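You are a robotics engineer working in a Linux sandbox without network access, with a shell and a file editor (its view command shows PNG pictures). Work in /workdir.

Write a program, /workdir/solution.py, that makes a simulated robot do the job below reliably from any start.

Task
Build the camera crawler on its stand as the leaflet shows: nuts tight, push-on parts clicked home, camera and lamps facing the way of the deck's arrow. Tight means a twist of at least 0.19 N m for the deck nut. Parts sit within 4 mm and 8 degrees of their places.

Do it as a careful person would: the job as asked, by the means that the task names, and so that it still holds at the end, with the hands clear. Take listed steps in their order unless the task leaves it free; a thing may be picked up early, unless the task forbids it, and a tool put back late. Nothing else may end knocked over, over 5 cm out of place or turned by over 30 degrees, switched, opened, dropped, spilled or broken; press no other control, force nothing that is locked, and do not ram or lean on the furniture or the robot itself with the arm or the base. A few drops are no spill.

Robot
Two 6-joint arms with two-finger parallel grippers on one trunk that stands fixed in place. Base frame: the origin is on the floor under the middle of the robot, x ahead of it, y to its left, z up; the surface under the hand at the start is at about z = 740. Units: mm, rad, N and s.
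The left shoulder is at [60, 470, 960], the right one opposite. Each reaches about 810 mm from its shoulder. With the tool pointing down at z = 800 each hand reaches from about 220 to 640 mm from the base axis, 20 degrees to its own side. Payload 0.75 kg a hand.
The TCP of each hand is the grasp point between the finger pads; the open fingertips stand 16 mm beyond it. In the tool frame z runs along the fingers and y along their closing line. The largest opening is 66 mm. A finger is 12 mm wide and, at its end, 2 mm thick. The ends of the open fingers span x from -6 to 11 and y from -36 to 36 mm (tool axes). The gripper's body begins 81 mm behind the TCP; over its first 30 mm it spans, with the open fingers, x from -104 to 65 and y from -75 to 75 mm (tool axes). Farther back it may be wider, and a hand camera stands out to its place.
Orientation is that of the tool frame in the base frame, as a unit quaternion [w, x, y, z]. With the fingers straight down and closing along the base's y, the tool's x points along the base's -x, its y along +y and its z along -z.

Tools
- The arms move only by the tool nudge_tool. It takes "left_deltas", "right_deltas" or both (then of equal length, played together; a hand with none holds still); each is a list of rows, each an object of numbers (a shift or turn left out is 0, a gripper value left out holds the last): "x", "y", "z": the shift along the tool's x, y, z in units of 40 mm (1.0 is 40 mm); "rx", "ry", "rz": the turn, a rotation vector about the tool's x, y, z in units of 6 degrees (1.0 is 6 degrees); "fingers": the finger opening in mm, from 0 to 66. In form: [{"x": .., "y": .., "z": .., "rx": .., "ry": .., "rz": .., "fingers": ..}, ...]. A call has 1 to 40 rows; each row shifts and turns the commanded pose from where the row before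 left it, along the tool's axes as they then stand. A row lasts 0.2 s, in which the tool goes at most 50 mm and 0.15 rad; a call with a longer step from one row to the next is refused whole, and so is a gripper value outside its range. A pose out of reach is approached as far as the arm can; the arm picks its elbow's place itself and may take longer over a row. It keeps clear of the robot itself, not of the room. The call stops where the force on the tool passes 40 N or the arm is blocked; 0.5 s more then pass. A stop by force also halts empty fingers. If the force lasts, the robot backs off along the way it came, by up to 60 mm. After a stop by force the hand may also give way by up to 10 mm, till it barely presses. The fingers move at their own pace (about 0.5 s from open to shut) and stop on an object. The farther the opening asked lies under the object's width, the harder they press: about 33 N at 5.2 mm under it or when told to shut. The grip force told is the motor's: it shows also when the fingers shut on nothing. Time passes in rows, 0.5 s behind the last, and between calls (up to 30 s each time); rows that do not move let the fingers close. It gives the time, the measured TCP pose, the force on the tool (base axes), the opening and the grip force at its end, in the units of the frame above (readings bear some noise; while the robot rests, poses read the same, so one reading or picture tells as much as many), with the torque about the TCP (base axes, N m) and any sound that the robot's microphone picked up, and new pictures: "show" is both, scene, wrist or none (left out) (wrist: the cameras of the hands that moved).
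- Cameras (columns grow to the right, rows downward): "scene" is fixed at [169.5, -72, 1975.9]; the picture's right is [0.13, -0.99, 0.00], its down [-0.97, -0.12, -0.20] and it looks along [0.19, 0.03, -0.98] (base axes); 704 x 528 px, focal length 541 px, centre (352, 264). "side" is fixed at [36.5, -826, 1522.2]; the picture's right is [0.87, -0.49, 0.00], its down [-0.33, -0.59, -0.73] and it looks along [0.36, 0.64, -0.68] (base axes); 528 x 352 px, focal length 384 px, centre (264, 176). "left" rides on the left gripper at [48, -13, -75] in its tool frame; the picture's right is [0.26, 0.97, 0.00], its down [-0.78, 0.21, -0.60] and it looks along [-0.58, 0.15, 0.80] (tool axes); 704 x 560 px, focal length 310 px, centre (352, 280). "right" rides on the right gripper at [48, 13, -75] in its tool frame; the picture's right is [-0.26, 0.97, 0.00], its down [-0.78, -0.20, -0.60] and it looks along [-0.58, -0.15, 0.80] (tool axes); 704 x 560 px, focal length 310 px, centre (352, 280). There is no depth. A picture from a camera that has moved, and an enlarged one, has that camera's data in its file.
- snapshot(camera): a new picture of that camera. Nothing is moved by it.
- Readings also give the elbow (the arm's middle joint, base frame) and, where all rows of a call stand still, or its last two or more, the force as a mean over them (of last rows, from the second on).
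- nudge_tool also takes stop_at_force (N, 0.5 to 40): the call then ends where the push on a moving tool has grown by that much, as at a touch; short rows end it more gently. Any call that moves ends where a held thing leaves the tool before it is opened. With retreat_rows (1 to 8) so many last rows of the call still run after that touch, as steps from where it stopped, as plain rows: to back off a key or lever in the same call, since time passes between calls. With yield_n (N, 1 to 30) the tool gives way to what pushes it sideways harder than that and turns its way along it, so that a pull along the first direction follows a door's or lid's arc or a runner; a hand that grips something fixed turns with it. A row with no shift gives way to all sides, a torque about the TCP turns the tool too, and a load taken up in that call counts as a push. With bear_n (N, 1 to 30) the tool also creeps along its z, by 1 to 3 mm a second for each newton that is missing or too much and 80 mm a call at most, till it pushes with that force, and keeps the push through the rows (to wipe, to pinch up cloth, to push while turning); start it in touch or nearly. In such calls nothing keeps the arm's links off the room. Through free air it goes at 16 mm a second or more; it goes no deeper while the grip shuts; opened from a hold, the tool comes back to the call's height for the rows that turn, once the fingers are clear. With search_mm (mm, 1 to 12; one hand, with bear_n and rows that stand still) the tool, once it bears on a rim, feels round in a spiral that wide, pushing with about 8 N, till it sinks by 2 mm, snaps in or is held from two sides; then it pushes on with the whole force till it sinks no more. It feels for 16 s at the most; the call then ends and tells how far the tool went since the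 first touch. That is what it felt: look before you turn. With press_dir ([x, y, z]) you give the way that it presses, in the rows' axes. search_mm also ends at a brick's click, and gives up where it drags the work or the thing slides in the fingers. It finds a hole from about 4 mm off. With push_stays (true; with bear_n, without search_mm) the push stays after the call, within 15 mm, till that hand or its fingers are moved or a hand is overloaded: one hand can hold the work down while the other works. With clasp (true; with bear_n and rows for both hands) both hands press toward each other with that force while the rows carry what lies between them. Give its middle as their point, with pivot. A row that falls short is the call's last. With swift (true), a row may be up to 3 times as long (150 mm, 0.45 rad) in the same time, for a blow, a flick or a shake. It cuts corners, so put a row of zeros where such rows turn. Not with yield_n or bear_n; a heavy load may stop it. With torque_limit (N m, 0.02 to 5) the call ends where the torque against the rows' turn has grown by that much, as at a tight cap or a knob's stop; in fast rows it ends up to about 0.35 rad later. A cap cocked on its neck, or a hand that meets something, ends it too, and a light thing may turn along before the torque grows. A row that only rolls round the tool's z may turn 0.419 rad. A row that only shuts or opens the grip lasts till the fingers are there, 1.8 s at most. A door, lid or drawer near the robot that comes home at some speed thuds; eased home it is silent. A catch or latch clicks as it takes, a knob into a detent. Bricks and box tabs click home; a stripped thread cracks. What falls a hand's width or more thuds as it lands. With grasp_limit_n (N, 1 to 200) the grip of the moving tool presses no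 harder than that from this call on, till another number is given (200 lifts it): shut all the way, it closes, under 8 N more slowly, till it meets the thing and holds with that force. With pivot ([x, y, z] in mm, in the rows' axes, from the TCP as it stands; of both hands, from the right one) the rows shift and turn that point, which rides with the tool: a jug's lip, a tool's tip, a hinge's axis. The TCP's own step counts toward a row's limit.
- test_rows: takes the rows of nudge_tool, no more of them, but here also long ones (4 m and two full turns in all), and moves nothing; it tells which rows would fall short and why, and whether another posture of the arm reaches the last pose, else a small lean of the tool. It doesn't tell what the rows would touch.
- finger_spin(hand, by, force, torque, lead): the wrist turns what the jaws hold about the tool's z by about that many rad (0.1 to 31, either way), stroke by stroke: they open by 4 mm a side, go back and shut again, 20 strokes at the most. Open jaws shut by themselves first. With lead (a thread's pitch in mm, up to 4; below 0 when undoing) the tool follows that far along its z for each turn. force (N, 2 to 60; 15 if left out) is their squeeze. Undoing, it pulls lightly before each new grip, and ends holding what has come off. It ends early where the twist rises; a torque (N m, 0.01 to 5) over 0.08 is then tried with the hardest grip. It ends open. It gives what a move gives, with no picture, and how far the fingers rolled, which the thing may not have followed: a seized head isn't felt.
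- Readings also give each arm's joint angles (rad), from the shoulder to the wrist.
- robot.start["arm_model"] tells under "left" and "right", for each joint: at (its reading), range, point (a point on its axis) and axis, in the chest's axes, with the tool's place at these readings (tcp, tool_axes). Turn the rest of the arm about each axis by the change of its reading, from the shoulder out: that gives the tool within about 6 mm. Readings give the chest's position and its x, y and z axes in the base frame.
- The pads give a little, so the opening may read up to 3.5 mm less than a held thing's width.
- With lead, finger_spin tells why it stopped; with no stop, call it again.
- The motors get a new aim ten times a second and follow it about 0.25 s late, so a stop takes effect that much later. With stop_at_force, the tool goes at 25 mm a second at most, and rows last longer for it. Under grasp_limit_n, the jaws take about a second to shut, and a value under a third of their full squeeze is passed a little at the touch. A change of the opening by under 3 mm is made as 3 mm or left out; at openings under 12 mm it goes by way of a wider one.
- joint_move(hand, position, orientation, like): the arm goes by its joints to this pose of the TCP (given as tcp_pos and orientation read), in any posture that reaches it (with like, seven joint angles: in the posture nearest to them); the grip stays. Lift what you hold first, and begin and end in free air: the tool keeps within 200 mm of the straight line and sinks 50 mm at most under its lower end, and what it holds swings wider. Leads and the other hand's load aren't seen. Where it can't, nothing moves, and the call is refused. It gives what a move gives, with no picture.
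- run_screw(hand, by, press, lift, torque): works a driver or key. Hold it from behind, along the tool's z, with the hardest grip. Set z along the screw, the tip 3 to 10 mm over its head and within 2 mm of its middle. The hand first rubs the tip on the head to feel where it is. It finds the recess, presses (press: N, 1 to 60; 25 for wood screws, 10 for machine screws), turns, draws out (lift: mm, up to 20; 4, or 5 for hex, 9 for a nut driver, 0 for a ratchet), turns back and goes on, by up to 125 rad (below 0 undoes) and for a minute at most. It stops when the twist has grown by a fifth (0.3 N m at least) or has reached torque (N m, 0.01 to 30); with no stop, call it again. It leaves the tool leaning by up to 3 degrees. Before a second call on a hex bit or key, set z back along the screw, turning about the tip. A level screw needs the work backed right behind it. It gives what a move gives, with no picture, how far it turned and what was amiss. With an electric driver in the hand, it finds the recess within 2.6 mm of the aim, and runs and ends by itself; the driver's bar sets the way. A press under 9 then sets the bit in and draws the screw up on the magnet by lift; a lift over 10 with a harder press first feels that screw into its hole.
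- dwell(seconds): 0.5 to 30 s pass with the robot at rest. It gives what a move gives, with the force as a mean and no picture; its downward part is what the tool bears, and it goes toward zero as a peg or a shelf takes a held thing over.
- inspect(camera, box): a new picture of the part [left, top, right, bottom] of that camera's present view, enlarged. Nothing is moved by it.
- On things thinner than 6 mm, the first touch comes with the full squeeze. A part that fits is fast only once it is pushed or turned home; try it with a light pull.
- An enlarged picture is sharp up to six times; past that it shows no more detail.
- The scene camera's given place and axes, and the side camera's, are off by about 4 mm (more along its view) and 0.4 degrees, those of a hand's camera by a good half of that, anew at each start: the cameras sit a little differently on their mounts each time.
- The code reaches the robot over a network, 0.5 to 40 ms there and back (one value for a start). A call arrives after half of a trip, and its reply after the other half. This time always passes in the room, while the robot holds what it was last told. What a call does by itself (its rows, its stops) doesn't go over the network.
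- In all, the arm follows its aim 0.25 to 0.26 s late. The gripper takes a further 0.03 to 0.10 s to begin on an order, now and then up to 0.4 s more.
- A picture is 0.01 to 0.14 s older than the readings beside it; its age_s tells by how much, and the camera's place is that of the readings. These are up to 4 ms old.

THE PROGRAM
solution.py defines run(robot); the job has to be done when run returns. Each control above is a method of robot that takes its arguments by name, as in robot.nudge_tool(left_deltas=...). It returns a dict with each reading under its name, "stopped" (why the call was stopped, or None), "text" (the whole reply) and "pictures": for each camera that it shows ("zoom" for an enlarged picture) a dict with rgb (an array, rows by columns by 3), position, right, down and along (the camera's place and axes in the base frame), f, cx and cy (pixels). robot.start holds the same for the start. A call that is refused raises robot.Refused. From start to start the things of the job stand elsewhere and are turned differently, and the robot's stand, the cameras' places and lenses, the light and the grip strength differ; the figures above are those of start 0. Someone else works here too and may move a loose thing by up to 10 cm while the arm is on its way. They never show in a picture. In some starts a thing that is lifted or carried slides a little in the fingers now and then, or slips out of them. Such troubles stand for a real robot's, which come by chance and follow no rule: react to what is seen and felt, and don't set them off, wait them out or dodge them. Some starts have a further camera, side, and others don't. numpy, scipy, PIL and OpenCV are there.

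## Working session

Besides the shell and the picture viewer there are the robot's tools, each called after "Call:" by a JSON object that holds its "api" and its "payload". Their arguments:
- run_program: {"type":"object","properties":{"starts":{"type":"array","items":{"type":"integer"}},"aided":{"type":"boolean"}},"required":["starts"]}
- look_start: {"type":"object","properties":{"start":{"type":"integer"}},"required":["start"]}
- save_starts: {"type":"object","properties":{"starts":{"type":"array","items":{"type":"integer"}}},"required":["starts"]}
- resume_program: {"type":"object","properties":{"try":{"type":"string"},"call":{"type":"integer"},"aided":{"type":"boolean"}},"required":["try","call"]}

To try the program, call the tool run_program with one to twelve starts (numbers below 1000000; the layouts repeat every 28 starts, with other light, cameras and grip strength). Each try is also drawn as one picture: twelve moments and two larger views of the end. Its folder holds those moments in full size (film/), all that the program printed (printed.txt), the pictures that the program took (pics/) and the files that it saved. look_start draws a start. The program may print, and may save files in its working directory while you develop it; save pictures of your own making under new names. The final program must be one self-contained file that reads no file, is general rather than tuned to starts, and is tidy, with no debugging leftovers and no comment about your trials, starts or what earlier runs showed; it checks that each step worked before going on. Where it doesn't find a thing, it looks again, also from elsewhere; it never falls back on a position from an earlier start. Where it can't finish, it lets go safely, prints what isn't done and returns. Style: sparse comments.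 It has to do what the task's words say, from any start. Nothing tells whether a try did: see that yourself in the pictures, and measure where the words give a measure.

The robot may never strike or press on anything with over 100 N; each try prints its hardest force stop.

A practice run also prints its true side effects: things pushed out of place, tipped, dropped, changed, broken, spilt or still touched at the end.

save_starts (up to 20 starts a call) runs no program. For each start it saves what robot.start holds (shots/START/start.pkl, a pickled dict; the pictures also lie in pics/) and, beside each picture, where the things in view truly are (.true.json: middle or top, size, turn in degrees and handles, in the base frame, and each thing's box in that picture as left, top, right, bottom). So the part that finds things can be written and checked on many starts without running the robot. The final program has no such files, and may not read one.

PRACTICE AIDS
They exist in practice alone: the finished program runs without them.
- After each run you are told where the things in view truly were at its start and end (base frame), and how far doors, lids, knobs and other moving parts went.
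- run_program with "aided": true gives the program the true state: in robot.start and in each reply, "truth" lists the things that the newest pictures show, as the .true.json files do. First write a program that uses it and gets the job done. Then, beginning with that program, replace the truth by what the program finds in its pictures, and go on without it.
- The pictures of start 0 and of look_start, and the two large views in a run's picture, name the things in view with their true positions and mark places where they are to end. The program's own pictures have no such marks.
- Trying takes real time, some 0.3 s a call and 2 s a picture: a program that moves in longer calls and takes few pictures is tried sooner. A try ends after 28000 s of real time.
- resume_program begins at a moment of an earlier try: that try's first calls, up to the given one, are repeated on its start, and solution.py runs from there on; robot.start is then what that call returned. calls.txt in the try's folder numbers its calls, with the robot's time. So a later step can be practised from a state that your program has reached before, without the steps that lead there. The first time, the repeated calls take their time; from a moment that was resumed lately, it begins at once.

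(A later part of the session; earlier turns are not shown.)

```bash
cd /workdir/dev; sed -n 1,420p p8_job.py
```

```text
# ---------------------------------------------------------------- the job

TIGHT = 0.27
PATIENCE = 8
MOST_GIVE = np.array([0.125, 0.04, 0.06, 0.1, 0.06, 0.05])
PECKS = [r * np.array([np.cos(a), np.sin(a)]) for r, n in ((1.7, 6), (3.2, 8)) for a in np.arange(n) * 2 * np.pi / n]
CUBE = np.array(list(itertools.product(BOTH, repeat=3)), float)


def parked(side):
    p = np.array([70, 210.0 * SIDES[side], 1050])
    out = p - shoulder(side)
    return frame(p, rot(EZ * np.arctan2(out[1], out[0])) @ rot(EY * np.pi))


def levelled(T, height=0.0):
    return frame((*T[:2, 3], TABLE + height)) @ turn(EZ, heading(T))


def viewpoints(arm, terrain, point, distances):
    """Tool poses with the point in good view of the hand's camera, and their costs."""
    out = point - shoulder(arm.side)
    poses = np.array([frame(point, rot(EZ * np.arctan2(out[1], out[0]))) @ turn(EY, 180 - tilt) @ turn(EX, lean) @ S
                      @ shift(0.24 * d - 48, 0, 75 - 0.97 * d)
                      for tilt in range(-15, 76, 15) for lean in (-20, 0, 20) for S in spins(45) for d in distances])
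    room = terrain.room(spread_out(poses, np.vstack([finger_points(WIDEST)[::4], BODY])), 18)
    costs = np.where(room > 25, strain(arm, poses), np.inf)
    return poses[np.isfinite(costs)], costs[np.isfinite(costs)]


def pinched(hand, T, mm, degrees):
    """Information on a held thing's pose T, known so well about the pads in the hand's axes."""
    A = np.kron(np.eye(2), hand[:3, :3].T) @ np.block([[np.eye(3), -skew(apply(hand, PAD) - T[:3, 3])], [np.zeros((3, 3)), np.eye(3)]])
    return A.T @ spread(mm, degrees) @ A


class Eyes(Bench):
    """Keeps the bench's picture of the table up to date."""

    def __init__(self, robot):
        super().__init__([Arm(robot, side) for side in SIDES])
        self.robot, self.scene_error, self.ghosts = robot, np.eye(4), []

    def park(self, arm):
        if arm.miss(parked(arm.side)) > 40:
            arm.follow(clear_path(arm, Terrain(self.things(arm.load)), parked(arm.side), arm.opening))

    def travel(self, arm, T, opening=None):
        for other in self.arms:
            if other is not arm:
                self.park(other)
        arm.anchor()
        arm.follow(clear_path(arm, Terrain(self.things(arm.load)), T, opening or 0), opening=opening)
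        arm.sag = arm.bias

    def enlarged(self, camera, whole, zoom):
        """The camera's view of the table, put together from enlarged pictures."""
        uv = whole.pixels(np.array([(x, y, TABLE) for x, y in grid(range(240, 801, 20), range(-620, 861, 20))]))
        uv, size, tiles = uv[((uv > 0) & (uv < whole.size)).all(1)], whole.size / zoom, []
        lo, hi = uv.min(0), np.maximum(uv.max(0), uv.min(0) + size)
        for corner in grid(*(np.linspace(a, b - s, int(np.ceil((b - a) / s))) for a, b, s in zip(lo, hi, size))):
            corner = np.minimum(corner, whole.size - size)
            if ((uv > corner) & (uv < corner + size)).all(1).sum() > 10:
                box = [float(x) for x in np.r_[corner, corner + size]]
                tiles.append(View.of(self.robot.inspect(camera=camera, box=box)["pictures"]["zoom"]))
        view = mosaic(whole, tiles)
        view.hidden = whole.hidden
        return view

    def overview(self):
        for arm in self.arms:
            self.park(arm)
        picture = self.robot.snapshot(camera="scene")["pictures"]["scene"]
        view = self.enlarged("scene", View.of(picture, white_balance(View.of(picture))), 3)
        view.T = view.T @ self.scene_error
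        return view

    def close_views(self):
        """Views from the hands, down on the places where things were last missed and then on the rest of the table."""
        for point in self.ghosts[:-3:-1] + [np.array([x, y, TABLE]) for y in (-150, 150, -450, 450, 700) for x in (380, 600)]:
            choices = []
            for arm in self.arms:
                poses, costs = viewpoints(arm, Terrain(self.things()), point, (260, 320))
                costs = costs - 12 * unit((poses @ arm.mount)[:, :3, 3] - point)[:, 2] + 5 * (poses @ arm.mount)[:, 2, 2]
                choices += [(cost, arm, pose) for cost, pose in zip(costs, poses)]
            if choices:
                _, arm, pose = min(choices, key=lambda c: c[0])
                self.travel(arm, pose, WIDEST)
                yield self.enlarged(arm.side, arm.picture(), 2)

    def around(self, view, thing):
        near = [t for t in self.things(thing) if t.kind not in FIXTURES
                and norm(t.middle - thing.middle) < t.shape.reach + thing.shape.reach + 80]
        return [(t.shape, t.T) for t in near] + view.hidden

    def stays(self, view, thing):
        found = seek(view, thing.shape, thing.T, spread(3, 2), self.around(view, thing), 4)
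        trace("fit", "stays", view, thing, found)  #D
        return found.score > {NUT: 0.5, STAND: 0.3}.get(thing.kind, 0.35) and norm(gap(found.T, thing.T) * (1, 1, 1, 40, 40, 40)) < 6

    def search(self, view, ghosts=()):
        """Look in the view for all that is missing."""
        finder = Finder(view, self.things(), ghosts)
        for again in (False, True):
            for kind in KINDS:
                for thing in finder.find(kind, self.missing(kind)) if self.missing(kind) > 0 else ():
                    thing.vote(view, self.around(view, thing), self.terrain_of_fixtures())
                    self.loose.append(thing)
            if again or not self.seats:
                break
            finder.reopen()
        trace("survey", view, self)  #D
        return finder

    def follow_crawler(self, view):
        """Find the crawler again, if it was moved."""
        base = [s for s in self.seats if s.filled and s.kind in (CHASSIS, DECK)][-1]
        if not self.stays(view, base):
            riders = [t for t in self.things(base) if t.on_stand is not None]

            def tried(T, turns):
                others = [(t.shape, T @ inv(base.T) @ t.T) for t in riders]
                return seek(view.shrunk(2), base.shape, T, spread((30, 30, 0.3), (0.2, 0.2, 15)), others, 22, turns)

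            rough = max((tried(shift(x, y) @ base.T, (0, -10, 10)) for x, y in grid(*[range(-90, 91, 30)] * 2)), key=lambda f: f.score)
            found = tried(rough.T, (0,))
            trace("fit", "crawler", view, base, found)  #D
            if found.score > 0.35 and found.score > 1.2 * tried(base.T, (0,)).score:
                self.move_crawler(found.T @ inv(base.on_stand))

    def survey(self):
        """Find with the scene camera whatever is not where it was; gives its view."""
        view, building = self.overview(), any(s.filled for s in self.seats)
        if building:
            self.follow_crawler(view)
        self.loose = [t for t in self.loose if t.kind in FIXTURES or t.kind is STAND and building or self.stays(view, t)]
        if self.missing(STAND):
            self.station, self.seats, self.tow = None, [], None
        finder = self.search(view, self.ghosts[-4:])
        if self.ground is None:
            self.ground = finder.ground()
        return view

    def look_about(self, kinds):
        """Look from the hands for things of these kinds, as long as any are missing."""
        views = self.close_views()
        while any(map(self.missing, kinds)) and (view := next(views, None)):
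            self.search(view)

    def calibrate(self, scene):
        """Look at the large things from many sides and work out how the arms and cameras truly stand."""
        big = [t for t in self.loose if t.kind in (STAND, RACK, BOARD, CHASSIS, DECK)]
        flat = [t for t in big if t.kind in (STAND, RACK, BOARD)]
        prior, eye = spread(25, 6), scene.T

        def sight(arm, view, thing, mm):
            view.T = arm.camera(view.joints) if arm else eye
            view.hidden = [(finger_shape(WIDEST), view.T @ inv(arm.mount))] if arm else []
            small = view.shrunk(thing.shape.reach / 200 / view.grain(thing.middle))
            found = seek(small, thing.shape, thing.T, prior, self.around(view, thing), mm, *[(-5, 0, 5), (-15, 0, 15)] * (mm > 20))
            trace("fit", "calib", view, thing, found)  #D
            return [sighting(arm, view, thing, found, prior)] if found.score > 0.3 and found.count > 60 else []

        overhead, sightings, shots = [s for t in big for s in sight(None, scene, t, 4)], [], []
        for arm in self.arms:
            own = sorted((t for t in big if t.kind is not STAND), key=lambda t: -SIDES[arm.side] * t.middle[1])
            own = [t for t in own if t.kind is not BOARD and (t.kind is RACK) == (arm.side == "right")] or own[:1]
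            taken, views = [], []
            for target in [self.stand, own[0], own[-1], self.stand, own[0], own[-1], self.stand]:
                for distances in ((220, 280), (340, 400), (480, 560)):
                    poses, costs = viewpoints(arm, Terrain(self.things()), target.middle, np.add(distances, target.shape.reach - 100))
                    if len(poses) > 12:
                        break
                if len(poses):
                    q = inverse(arm.side, poses) * (1, 1, 1, 1, 1, 0.5)
                    i = np.argmax(np.min([np.linalg.norm(q - p, axis=1) for p in taken] or [0 * costs], 0) - 0.5 * costs)
                    taken.append(q[i])
                    self.travel(arm, poses[i], WIDEST)
                    views.append(arm.picture())
            gains = [g for g in map(white_balance, views) if (g != 1).any()]
            arm.gains = np.median(gains, axis=0) if gains else arm.gains
            views = [view.tinted(arm.gains) for view in views]
            arm.find_fingers(views)
            for n, view in enumerate(views):
                seen = [t for t in big if view.shows(t.middle, 40) and view.grain(t.middle) < 2]
                shots += [(arm, view, t) for t in seen]
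                sightings += [s for t in seen for s in sight(arm, view, t, 40 if n < 3 else 15)]
                if n in (2, len(views) - 1):
                    calibrate(self.arms, overhead + sightings, flat)
        sightings = [s for shot in shots for s in sight(*shot, 5)]
        for arm in self.arms:
            if sum(s.arm is arm for s in sightings) < 4:
                raise Trouble(f"the {arm.side} hand's camera could not be calibrated")
        self.scene_error = calibrate(self.arms, overhead + sightings, flat)
        for thing in self.loose:
            if thing not in big:
                T = eye @ self.scene_error @ inv(eye) @ thing.T
                thing.T = next(S for S in (settled(thing.kind, T, self.terrain_of_fixtures(), eye[:3, 3]), T) if S is not None)

    def picture(self, arm, thing, mm):
        if arm.load:
            arm.load.T = arm.pose @ arm.hold
        return arm.picture((apply(thing.T, thing.shape.corners.reshape(-1, 1, 3)) + CUBE * mm).reshape(-1, 3))

    def look(self, arm, thing, mm=12):
        """Measure a loose thing with the hand's camera; tells whether it is there."""
        view = self.picture(arm, thing, mm + 4)
        others, terrain = self.around(view, thing), self.terrain_of_fixtures()
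        found = fit_lying(view, thing.kind, thing.T, terrain, others, mm)
        trace("fit", "look", view, thing, found)  #D
        if found.score < (0.22 if thing.kind is STAND else 0.3) or found.count < 15:
            return False
        thing.T = found.T
        thing.vote(view, others, terrain)
        return True

    def make_sure(self, arm, thing):
        """Look from other sides until it is plain where the thing's label or lens is."""
        for _ in range(2):
            if thing.sure:
                break
            poses, costs = viewpoints(arm, Terrain(self.things()), thing.middle, (170, 230, 300))
            if not len(poses):
                break
            sights = unit((poses @ arm.mount)[:, :3, 3] - thing.middle)
            rivals = np.array(lookalikes(thing.kind, thing.T))[np.argsort(-thing.votes)[:2]]
            facing = np.minimum(sights @ (rivals[:, :3, :3] @ MARKS[thing.kind].normal).T, 0.55).max(1)
            if facing.max() < 0.2:
                break
            self.travel(arm, poses[np.argmax(facing - 0.03 * costs)], WIDEST)
            self.look(arm, thing, 6)

    def look_in_hand(self, arm, mm, pivots=(0,)):
        """Measure how the thing sits in the fingers; if it looks amiss, search farther."""
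        thing = arm.load
        view = self.picture(arm, thing, mm + 4 + max(pivots) * DEG * thing.shape.reach)
        T, others = view.hand @ arm.hold, self.around(view, thing)

        def search(mm, pivots):
            degrees = {NUT: 1.5, ANTENNA: 2 * mm, BAR: 2 * mm}.get(thing.kind, (1.2, 2 * mm, 1.2))
            prior = pinched(view.hand, T, (mm, 0.4, mm), degrees)
            fits = [(seek(view, thing.shape, view.hand @ frame(PAD) @ turn(EY, a) @ frame(-PAD) @ arm.hold, prior, others, mm), a)
                    for a in ((0,) if thing.kind is NUT else pivots)]
            return max(fits, key=lambda f: f[0].score * (1 - 0.003 * abs(f[1])))[0]

        found = search(mm, pivots)
        trace("fit", "held", view, thing, found, gap(arm.hold, inv(view.hand) @ found.T))  #D
        if found.score < 0.7 * arm.plainness:
            view = self.picture(arm, thing, 12 + 0.4 * thing.shape.reach)
            far = search(9, (0, -10, 10, -22, 22))
            trace("fit", "heldfar", view, thing, far, gap(arm.hold, inv(view.hand) @ far.T))  #D
            found = far if far.score > 1.2 * found.score else found
        if found.score > 0.25:
            thing.T, arm.plainness = found.T, found.score
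            thing.vote(view, others)
            arm.hold = inv(view.hand) @ thing.T

    def look_at_crawler(self, arm, base, mm):
        """Measure the crawler by this part of it; tells whether that shows where it should be, or near there."""
        view = self.picture(arm, base, 15)
        view = view.shrunk(0.25 / view.grain(base.middle))
        others = self.around(view, self.stand if base is self.station else base)
        on_stand = np.eye(4) if base.on_stand is None else base.on_stand
        level, least = levelled(base.T, on_stand[2, 3]), {STAND: 0.28, CHASSIS: 0.48, DECK: 0.4}[base.kind]
        found = seek(view, base.shape, level, spread((mm, mm, 0.4), (0.2, 0.2, mm / 2)), others, mm)
        if found.count > 100 and found.score < least + 0.08:
            far = seek(view, base.shape, level, spread((15, 15, 0.4), (0.2, 0.2, 8)), others, 15, (0, -3, 3, -6, 6))
            found = far if far.score > 1.1 * found.score else found
        trace("fit", "base", view, base, found, gap(level, found.T))  #D
        if found.score > least and found.count > 60:
            self.move_crawler(found.T @ inv(on_stand))
        return found.score > least and found.count > 60

    def shown(self, arm, tool, thing):
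        """How much of the thing's outline the hand's camera would see from that pose."""
        view = View(arm.lens.rgb, arm.lens.f, *arm.lens.centre, tool @ arm.mount)
        view.hidden = [(finger_shape(round(arm.width if arm.load else WIDEST)), tool)]
        if arm.load:
            arm.load.T = tool @ arm.hold
        return outline(view, thing.shape, thing.T, self.around(view, self.stand if thing is self.station else thing)).weight.sum()

    def peeks(self, arm, base, hover):
        """Poses near the hover from which the base shows past the held part, the best first."""
        terrain = Terrain(self.things(arm.load))
        points = np.vstack([finger_points(round(arm.width)), BODY, apply(arm.hold, arm.load.shape.skin)])
        if self.shown(arm, hover, base) > 130:
            yield hover
        poses = [raised(arm, shift(x, y) @ hover, 20) for x, y in grid(*[(-110, -55, 0, 55, 110)] * 2)]
        poses = [T for T in poses if terrain.room(apply(T, points), 18) > 15 and np.isfinite(strain(arm, T))]
        yield from sorted(poses, key=lambda T: norm(gap(T, hover)[:3]) - min(self.shown(arm, T, base), 300))[:2]

    def vantage(self, thing, taken):
        """The arm and pose with the best slanting view of the thing; its line of sight joins those that were taken."""
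        terrain, choices = Terrain(self.things()), []
        for arm in self.arms:
            poses, costs = viewpoints(arm, terrain, thing.middle, np.add((110, 160, 260), thing.shape.reach))
            eyes = poses @ arm.mount
            sights = unit(eyes[:, :3, 3] - thing.middle)
            costs = 0.5 * costs + 12 * (sights[:, 2] - 0.75) ** 2 + np.linalg.norm(eyes[:, :3, 3] - thing.middle, axis=1) / 100
            costs += np.linalg.norm(poses[:, :3, 3] - arm.pose[:3, 3], axis=1) / 200 + sum(4 * (sights @ s > 0.85) for s in taken)
            for _ in range(min(6, len(costs))):
                i = costs.argmin()
                choices.append((costs[i] - 3 * np.log(self.shown(arm, poses[i], thing) + 1), arm, poses[i], sights[i]))
                costs += 3 * (sights @ sights[i] > 0.93)
        if not choices:
            return None, None
        _, arm, pose, sight = min(choices, key=lambda c: c[0])
        taken.append(sight)
        return arm, pose

    def look_at_seat(self, seat, sights):
        """How the part lies over this seat, seen from other sides than the sights so far; None if it isn't there."""
        best, there = Fit(None, 0.25, 0, None), False
        base = next((s for s in self.seats if s.kind is DECK and s.done), seat.base)
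        for _ in range(3):
            arm, pose = self.vantage(seat, sights)
            if not arm:
                break
            self.travel(arm, pose, WIDEST)
            there |= self.look_at_crawler(arm, base, 4)
            view = self.picture(arm, seat, seat.depth)
            others, fits = self.around(view, seat), []
            for height in np.linspace(0, seat.depth, 4):
                tilts = [turn(axis, a) for axis in (EX, EY) for a in (-12, 12) if 0 < height < seat.depth]
                for S in [np.eye(4)] + tilts:
                    T = seat.T @ shift(z=height)
                    fits.append(seek(view, seat.shape, T @ S, spread((1.2, 1.2, 4), (5, 5, 2) if height else 2), others, 3))
                if fits[0].score > 0.6:
                    break
            found = max(fits, key=lambda f: f.score * (1.1 if f is fits[0] else 1) * (f.count > 15))
            trace("fit", "seated", view, seat, found, gap(seat.T, found.T))  #D
            best = max(best, found._replace(T=inv(seat.T) @ found.T), key=lambda f: f.score)
            if best.score > 0.45:
                return best.T
        if not there:
            raise Trouble("the crawler is not where it was")
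        return best.T


class Job(Eyes):
    calibrated = laid_out = False
    target = last_hold = None

    def over(self, arm, tool, least, opening=WIDEST):
        """A pose well above the tool pose, with a good view of what is there."""
        tool = tool @ shift(z=-20)
        points = apply(tool, np.vstack([finger_points(opening), BODY]))
        return raised(arm, tool, max(least, 12 - Terrain(self.things(arm.load)).room(points, 6)))

    def approach(self, thing, plan):
        """Bring a hand over the thing and measure it, till the plan holds; gives the route and the tool's pose for the grip."""
        sights = []
        for attempt in range(6):
            route = plan()
            if route:
                arm, pose = route.pick.arm, self.over(route.pick.arm, route.pick.tool, 25 + thing.shape.reach / 2)
            elif len(sights) < 2:
                arm, pose = self.vantage(thing, sights)
            else:
                break
            before = thing.T
            if arm:
                self.travel(arm, pose, WIDEST)
            if not arm or not self.look(arm, thing):
                self.loose.remove(thing)
                self.ghosts.append(thing.middle)
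                raise Trouble(f"the {thing.kind.name} is not where it was")
            step = thing.T @ inv(before)
            if not thing.sure and not attempt:
                self.make_sure(arm, thing)
            elif route and norm(gap(before, thing.T) * (1, 1, 1, 50, 50, 50)) < 5:
                part, tool = step @ route.pick.part, step @ route.pick.tool
                cost, opening = access(Terrain(self.things(thing)), thing.kind, route.pick.grip, part, tool)
                if np.isfinite(cost + strain(arm, tool)):
                    return route, route.pick._replace(part=part, tool=tool), opening
        if not self.in_the_way(thing, 0):
            self.loose.remove(thing)
        raise Trouble(f"the {thing.kind.name} can't be got at")

    def pinch(self, arm, tool, opening, width):
        up = way_up(tool)
        height = (arm.pose[:3, 3] - tool[:3, 3]) @ up
        arm.line(raised(arm, frame(30 * up) @ tool, max(height - 30, 0)), opening=opening)
        arm.reach(frame(30 * up) @ tool, 1.0, 3)
        for height in (18, 8, 0):
            for _ in range(2):
                arm.line(frame(height * up) @ tool)
                if (arm.pose[:3, 3] - tool[:3, 3]) @ up < height + 3.5:
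                    break
            else:
                raise Trouble("the fingers met something")
        arm.reach(tool, 1.0, 1)
        arm.grip(0)
        trace("pinch", arm.width, width, gap(tool, arm.pose))  #D
        if not width - 4.5 < arm.width < width + 6:
            raise Trouble("the grip missed")

    def take(self, thing, plan):
        route, pick, opening = self.approach(thing, plan)
        arm, kind = pick.arm, thing.kind
        self.last_hold = kind, pick.hold
        self.pinch(arm, pick.tool, opening, kind.widths[pick.grip])
        arm.load, arm.pick, arm.hold, arm.plainness = thing, pick, inv(kind.grips[pick.grip]), 0.45
        arm.line(frame(30 * way_up(pick.tool)) @ pick.tool)
        arm.line(raised(arm, arm.pose, 25))
        self.check_hold(arm, 4)
        if arm.width > kind.widths[pick.grip] + 3:
            raise Trouble(f"the {kind.name} is askew in the fingers")
        return route

    def check_hold(self, arm, mm):
        if not arm.holding:
            raise Trouble(f"the {arm.load.kind.name} slipped out")
        self.look_in_hand(arm, mm)
        if norm(rotvec(arm.hold @ arm.load.kind.grips[arm.pick.grip])) > 1.2:
            raise Trouble(f"the {arm.load.kind.name} is held the wrong way round")

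    def let_go(self, arm):
```

```bash
cd /workdir/dev; sed -n 421,820p p8_job.py
```

```text
        thing, tool = arm.load, arm.pose
        thing.T = tool @ arm.hold
        opening = access(Terrain(self.things(thing)), thing.kind, arm.pick.grip, thing.T, tool, True)[1]
        arm.grip(opening)
        arm.load = None
        self.withdraw(arm)

    def withdraw(self, arm):
        tool = arm.pose
        for height in (6, 30):
            arm.line(frame(height * way_up(tool)) @ tool)
        arm.line(raised(arm, arm.pose, 20))
        arm.anchor()

    def lay(self, arm, T):
        thing = arm.load
        self.travel(arm, raised(arm, T @ inv(arm.hold), 30))
        if not arm.holding:
            raise Trouble(f"the {thing.kind.name} slipped out")
        self.look_in_hand(arm, 3)

        def goal(height):
            return shift(z=height) @ T @ inv(arm.hold)

        arm.reach(goal(8), 1.5, 2)
        arm.line(goal(-0.5), free=False)
        self.let_go(arm)
        thing.T = T

    def drag(self):
        """Tow the stand to its station by one of its tabs."""
        stand, tab = self.stand, self.tow[0]
        before = stand.T
        leg = best_tow(self.arms, Terrain(self.things(stand)), self.stand_way(), tab)
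        if leg is None:
            raise Trouble("the stand can't be got at")
        arm, grip, path = leg
        self.travel(arm, self.over(arm, path[0], 60), WIDEST)
        if not self.look(arm, stand):
            raise Trouble("the stand is not where it was")
        hold, width = inv(before) @ path[0], STAND.widths[grip]
        self.pinch(arm, stand.T @ hold, width + 22, width)
        with suppress(Trouble):
            self.haul(arm, hold, apply(path[-1], PAD)[:2])
        arm.bias = arm.sag
        arm.line(arm.pose, free=False)
        arm.grip(width + 22)
        arm.line(frame(25 * way_up(arm.pose)) @ arm.pose)
        self.travel(arm, self.over(arm, stand.T @ hold, 60), WIDEST)
        if not self.look(arm, stand):
            raise Trouble("the stand was lost from view")
        if norm(apply(stand.T, tab)[:2] - self.tow[1]) < 15:
            self.tow = None
            self.plan_for(STAND.twin_near(stand.T, self.station.T))
            astray = self.tows < 2 and self.snags()
        else:
            astray = norm(apply(stand.T, tab) - apply(path[-1], PAD)) > 20
        if astray:
            self.station = self.tow = None
            self.tows += 1

    def haul(self, arm, hold, goal):
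        """Draw the pinched tab to the goal, stride by stride, leaning as far ahead as the soft joints need."""
        stand, tab, width, gone = self.stand, self.tow[0], arm.width, []
        ahead = unit(np.r_[goal - apply(arm.pose, PAD)[:2], 0])
        arm.bias = arm.sag + arm.give(11 * ahead, PAD)
        while (goal - apply(arm.pose, PAD)[:2]) @ ahead[:2] > 4:
            before = arm.pose
            arm.bias = arm.sag + np.clip(arm.bias - arm.sag, -MOST_GIVE, MOST_GIVE)
            arm.line(towing_way(stand.T, tab, goal)[1] @ hold)
            gone.append((arm.pose - before)[:3, 3] @ ahead)
            trace("drag", gap(stand.T @ hold, arm.pose), arm.force, arm.width, gone[-1], ((arm.bias - arm.sag) * 1e3).round())  #D
            if arm.width < width - 4 or len(gone) > 5 and sum(gone[-4:]) < 5:
                raise Trouble("the stand does not follow")
            stand.T = towed(stand.T, tab, apply(arm.pose, PAD)[None, :2])[0]
            view, pin = arm.picture().shrunk(2), apply(stand.T, tab)
            found = max((fit([view], STAND.shape, stand.T, spread((6, 6, 0.5), (0.3, 0.3, 8)), self.around(view, stand),
                             start=frame(pin) @ turn(EZ, a) @ frame(-pin) @ stand.T) for a in (0, -4, 4, -8, 8)), key=lambda f: f.score)
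            trace("fit", "tow", view, stand, found)  #D
            if found.score > 0.25:
                stand.T = levelled(found.T)

    def set_up(self):
        view = self.survey()
        if self.missing(STAND) or self.missing(RACK) + self.missing(BOARD) > 1:
            raise Trouble("the stand and the kit can't be found")
        self.calibrate(view)
        self.calibrated = True

    def put_aside(self, part, seats, away_from=None):
        """Lay the part ready for one of the seats; tells whether there was a way."""
        for _ in range(7):
            if self.way_aside(part, seats, away_from) is None:
                break
            route = self.take(part, lambda: self.way_aside(part, seats, away_from))
            self.lay(route.pick.arm, route.put.part)
            trace("checkpoint", self)  #D
            if route.relays <= 1:
                return True
        return False

    def unblock(self, part):
        return any([self.put_aside(t, self.empty_seats(t.kind), part) for t in self.blockers(part)])

    def lay_out(self):
        """Lay the misplaced parts ready; one that can't be got at may come free when the others are moved."""
        waiting = [(part, seat) for part, seat in self.misplaced() if not self.put_aside(part, [seat])]
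        for part, seat in waiting:
            if not self.tow or self.in_the_way(part, 0):
                self.unblock(part)
            self.put_aside(part, [seat])

    def place_stand(self):
        if self.station is None:
            self.look_about(KINDS[3:])
            self.choose_station()
            self.laid_out = False
        elif not self.laid_out:
            self.lay_out()
            self.laid_out = True
        else:
            self.drag()
            self.laid_out = bool(self.tow)

    def insert(self, arm, seat, twin):
        """Put the held part on its seat, as far as it goes in the fingers, and let go."""
        def goal(height, aside=(0, 0)):
            return seat.T @ shift(*aside, height) @ twin @ inv(arm.hold)

        def place():
            return (inv(seat.T) @ arm.pose @ arm.hold)[:3, 3] - twin[:3, 3]

        def sink(aside):
            """Go down till the part stops; tells whether it has gone in."""
            while (level := place()[2]) > floor + 2:
                arm.line(goal(max(min(level - step, seat.depth - step + 1), floor - 1), aside), free=False)
                tell("down")  #D
                if level - place()[2] < step / 3:
                    break
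            return place()[2] < max(floor + 2, seat.depth - 4.5)

        def peck(aside):
            arm.line(goal(place()[2] + 3, aside), free=False)
            return sink(aside)

        def tell(what):  #D
            trace("say", what, seat.kind.name, mmdeg(gap(seat.T @ twin, arm.pose @ arm.hold)), "F", arm.force, "w", arm.width, f"t {R.clock:.0f}")  #D

        floor, step = min(HELD_ABOVE.get(seat.kind, 0), seat.depth - 5.5), 3 if seat.kind is BUMPER else 4.5
        arm.snapped, self.target = False, seat
        for aside in ((0, 0), (0, 0), (2, 0), (-2, 0), (0, 2), (0, -2)):
            for pose in self.peeks(arm, seat.base, self.over(arm, goal(seat.depth + 10), 25, round(arm.width))):
                self.travel(arm, pose)
                self.check_hold(arm, 4)
                if self.look_at_crawler(arm, seat.base, 6):
                    break
            else:
                raise Trouble("the crawler is not where it was")
            self.travel(arm, raised(arm, goal(seat.depth + 10), 25))
            arm.reach(goal(seat.depth + 8), 1.0, 2)
            self.check_hold(arm, 2)
            self.look_at_crawler(arm, seat.base, 2)
            trace("relative", arm.load, seat)  #D
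            arm.reach(goal(seat.depth + 3.5, aside), 0.5, 4, (arm.hold @ inv(twin))[:3, 3])
            trace("hover", self, seat, twin)  #D
            tell("hover")  #D
            if not sink(aside):
                if seat.kind in (BUMPER, BAR):
                    any(peck(aside + off) for off in PECKS)
                else:
                    arm.feel(12, 4)
                    tell("felt")  #D
            self.look_in_hand(arm, 3, (0, -7, 7, -15, 15))
            tell("seen")  #D
            inside = place()[2] < max(floor + 2.5, seat.depth - 5) and norm(place()[:2]) < 4.5
            if inside and seat.push_on and not arm.snapped:
                arm.press(25, arm.hold[:3, 3], apply(goal(-5), arm.hold[:3, 3])[2])
                inside = place()[2] < 4
            if inside or arm.snapped:
                break
            self.back_out(arm, seat.depth + 12 - place()[2])
        else:
            raise Trouble(f"the {seat.kind.name} does not go on")
        part = arm.load
        self.let_go(arm)
        self.loose.remove(part)
        seat.filled, seat.fast, self.target = True, arm.snapped, None

    def back_out(self, arm, height):
        arm.line(shift(z=height) @ arm.pose)
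        arm.line(raised(arm, arm.pose, 20))

    def handiest(self, tools, opening):
        """The arm and the one of these tool poses that suit each other best."""
        terrain, options = Terrain(self.things()), []
        for arm in self.arms:
            costs = strain(arm, tools, 30) + (arm.miss(parked(arm.side)) < 40)
            options += [(cost + crowding(terrain, tool, opening), arm, tool) for cost, tool in zip(costs, tools) if np.isfinite(cost)]
        cost, arm, tool = min(options, key=lambda o: o[0], default=(np.inf, None, None))
        if not np.isfinite(cost):
            raise Trouble("neither hand can get there")
        return arm, tool

    def pat(self, seat, off):
        """Press the part down with the fingertips; off is its pose over the seat. Tells whether they got down to its top's place."""
        opening, poses = PRESSES[seat.kind]
        top = apply(poses[0], TIP)
        lift = max(apply(seat.T @ off, seat.shape.skin)[:, 2].max() - apply(seat.T, seat.shape.skin)[:, 2].max(), 0) + 8
        arm, tool = self.handiest(shift(z=lift) @ (seat.T @ seat.kind.twins[:24 if seat.kind in (NUT, ANTENNA) else 1, None] @ poses).reshape(-1, 4, 4), opening)
        self.travel(arm, raised(arm, tool, 25), opening)
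        arm.reach(tool, 1.0, 3, TIP)
        arm.snapped = False
        arm.press(25 if seat.push_on else 5 if seat.kind is BUMPER else 9, TIP, apply(seat.T, top)[2] - 5)
        over = apply(inv(seat.T) @ arm.pose, TIP)[2] - top[2]
        trace("say", "pat", over)  #D
        self.withdraw(arm)
        seat.fast = seat.fast or arm.snapped
        return abs(over) < 2.5

    def tighten(self, seat):
        """Screw the nut down stroke by stroke, till its twist has grown enough."""
        tools = shift(z=6) @ seat.T @ np.array(spins(90)) @ shift(z=18 + PAD[2]) @ turn(EY, 180)
        arm, tool = self.handiest(shift(z=25) @ tools, 34)
        centre, drags = tool[:3, 3] - 25 * EZ, []
        self.travel(arm, tool, 34)
        try:
            for stroke in range(12):
                start = arm.solve(frame(centre - min(0.86 * stroke, 6) * EZ, tool[:3, :3]))
                start[5] = -2.75
                arm.follow([np.r_[arm.q[:5], start[5]]])
                arm.reach(forward(arm.side, start), 0.7, 3, PAD * EZ)
                arm.grip(0)
                if not 20 < arm.width < 27:
                    raise Trouble("the nut is not between the fingers")
                places, near = [arm.pose[:3, 3]], False
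                while arm.q[5] < 2.65:
                    twist = arm.roll(0.05 if near else min(1.38, 2.75 - arm.q[5]), torque_limit=0.4 if near else 0.12)
                    rise = twist - np.median(drags or [min(twist, 0.15)])
                    trace("say", "roll", arm.q[5], twist, rise, arm.width, gap(forward(arm.side, start), arm.pose)[:3], arm.reply["stopped"] is not None)  #D
                    if rise > TIGHT:
                        seat.fast = True
                        return
                    near = rise > 0.08 or bool(arm.reply["stopped"])
                    if not near:
                        drags.append(twist)
                        places.append(arm.pose[:3, 3])
                if len(places) == 5:
                    centre[:2] = np.mean(places, 0)[:2]
                arm.follow([arm.q], free=False)
                arm.grip(34)
        finally:
            arm.follow([arm.q], free=False)
            arm.grip(34)
            self.withdraw(arm)

    def finish(self, seat):
        """See that the part on this seat is home and fast; else it is loose again."""
        off, sights, down = None, [], 0
        for attempt in range(4):
            if not seat.fast:
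                off = self.look_at_seat(seat, sights)
            trace("truth", seat)  #D
            home = off is not None and abs(off[2, 3]) < (6 if down else 2.5) and angle(off[:3, 2], EZ) < 4.5 and norm(off[:2, 3]) < 3.5
            if seat.fast or home and seat.kind is not NUT and down >= 3 * seat.push_on:
                seat.done = True
                return
            if off is None or attempt == 3:
                break
            if seat.kind is NUT and off[2, 3] < 9:
                self.tighten(seat)
            else:
                down += self.pat(seat, off)
            trace("checkpoint", self)  #D
        seat.filled = False
        if off is None:
            self.ghosts.append(seat.middle + 100 * EZ)
        else:
            self.loose.append(Thing(seat.kind, seat.T @ off))
        raise Trouble(f"the {seat.kind.name} is not home")

    def fit_next(self, kind):
        self.look_about([kind])
        pairs = self.pairs(kind, self.things())
        if not pairs:
            raise Missing(f"a {kind.name} can't be found")
        part, seat, route = min(pairs, key=lambda pair: not self.in_the_way(pair[0], 0))
        if cost_of(route) > RELAY and self.unblock(part):
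            return
        route = self.take(part, lambda: self.routes([part], [seat], self.things())[0][0])
        if route.relays:
            self.lay(route.pick.arm, route.put.part)
        else:
            self.insert(route.pick.arm, seat, inv(seat.entry) @ route.put.part)

    def advance(self):
        """Do the next thing that is due."""
        if not self.calibrated:
            return self.set_up()
        if self.station is None or self.tow or not self.laid_out:
            return self.place_stand()
        seat = next(s for s in self.seats if not s.done)
        waiting = [s for s in self.seats if s.filled and not s.done]
        strays = [t for t in self.parts if t.kind is not seat.kind and self.in_the_way(t, 0)]
        if waiting:
            self.finish(waiting[0])
        elif not strays or not self.put_aside(strays[0], self.empty_seats(strays[0].kind)):
            self.fit_next(seat.kind)

    def place_for(self, arm):
        """Where the held thing can be laid down as it is held; best where it came from."""
        thing, terrain = arm.load, Terrain(self.things(arm.load))
        places = free_places(self.arms, thing.kind, Terrain(self.things(thing) + self.seats), self.ground)
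        back = [] if self.in_the_way(Thing(thing.kind, arm.pick.part), 0) else lookalikes(thing.kind, arm.pick.part)
        parts = np.concatenate([np.reshape(back, (-1, 4, 4)), (np.reshape(places, (-1, 1, 4, 4)) @ thing.kind.twins).reshape(-1, 4, 4)])
        tools = parts @ inv(arm.hold)
        costs = strain(arm, tools, 30) + 3 * (np.arange(len(parts)) >= len(back))
        for i in np.argsort(costs)[:np.isfinite(costs).sum()]:
            if crowding(terrain, tools[i], arm.width + 8) < 4:
                return parts[i]
        T = arm.pick.tool @ arm.hold
        return shift(z=-terrain.room(apply(T, thing.shape.skin))) @ T

    def empty_hands(self):
        """Put down what is held and get the hands clear."""
        for arm in self.arms:
            if arm.load and not arm.holding:
                self.loose.remove(arm.load)
                arm.load.T, thing, arm.load = arm.pose @ arm.hold, arm.load, None
                if self.target and norm((thing.middle - self.target.middle)[:2]) < 20:
                    self.target.filled = True
            if arm.load:
                arm.line(raised(arm, arm.pose, 30))
                self.look_in_hand(arm, 6)
                self.lay(arm, self.place_for(arm))
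            elif arm.miss(parked(arm.side)) > 40:
                arm.grip(min(arm.width + 8, WIDEST))
                self.withdraw(arm)
        self.target = None

    def doubt(self):
        """Have the parts that merely lie on their seats, and aren't covered, looked at again."""
        covered = any(s.filled and s.kind is DECK for s in self.seats)
        for seat in self.seats:
            if seat.kind in (BUMPER, BAR) or seat.kind in (WHEEL, BATTERY) and not covered:
                seat.done = False

    def build(self):
        failures, most, troubled, checked = 0, 0, False, False
        for _ in range(160):
            done = sum(s.done for s in self.seats)
            if done > most:
                failures, most = 0, done
            if self.seats and done == len(self.seats):
                if checked:
                    return
                checked = True
                self.doubt()
            try:
                if troubled:
                    self.empty_hands()
                    self.survey()
                troubled = False
                self.advance()
                trace("checkpoint", self)  #D
            except (Trouble, ValueError, self.robot.Refused) as trouble:
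                trace("trouble", trouble)  #D
                failures, troubled = failures + (3 if isinstance(trouble, Missing) else 1), True
                if failures > PATIENCE:
                    raise
                if self.last_hold:
                    self.shunned[self.last_hold[0]][self.last_hold[1]] += 2
                if failures % 4 == 3:
                    self.doubt()
        raise Trouble("it takes too many steps")

    def stand_down(self):
        """Put down what is held, or else let go of it where it is, and park the arms."""
        with suppress(Trouble, ValueError, self.robot.Refused):
            self.empty_hands()
        for arm in self.arms:
            with suppress(Trouble, ValueError, self.robot.Refused):
                if arm.load:
                    arm.line(shift(z=-Terrain(self.things(arm.load)).room(apply(arm.pose @ arm.hold, arm.load.shape.skin))) @ arm.pose)
                    self.let_go(arm)
                self.park(arm)


def run(robot):
    job = Job(robot)
    try:
        job.build()
    except (Trouble, ValueError, robot.Refused) as trouble:
        print(f"Stopped: {trouble}.")
    finally:
        job.stand_down()
        undone = [seat.kind.name for seat in job.seats if not seat.done] if job.seats else ["everything"]
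        print(f"Not done: {', '.join(undone)}." if undone else "The crawler is built.")
```

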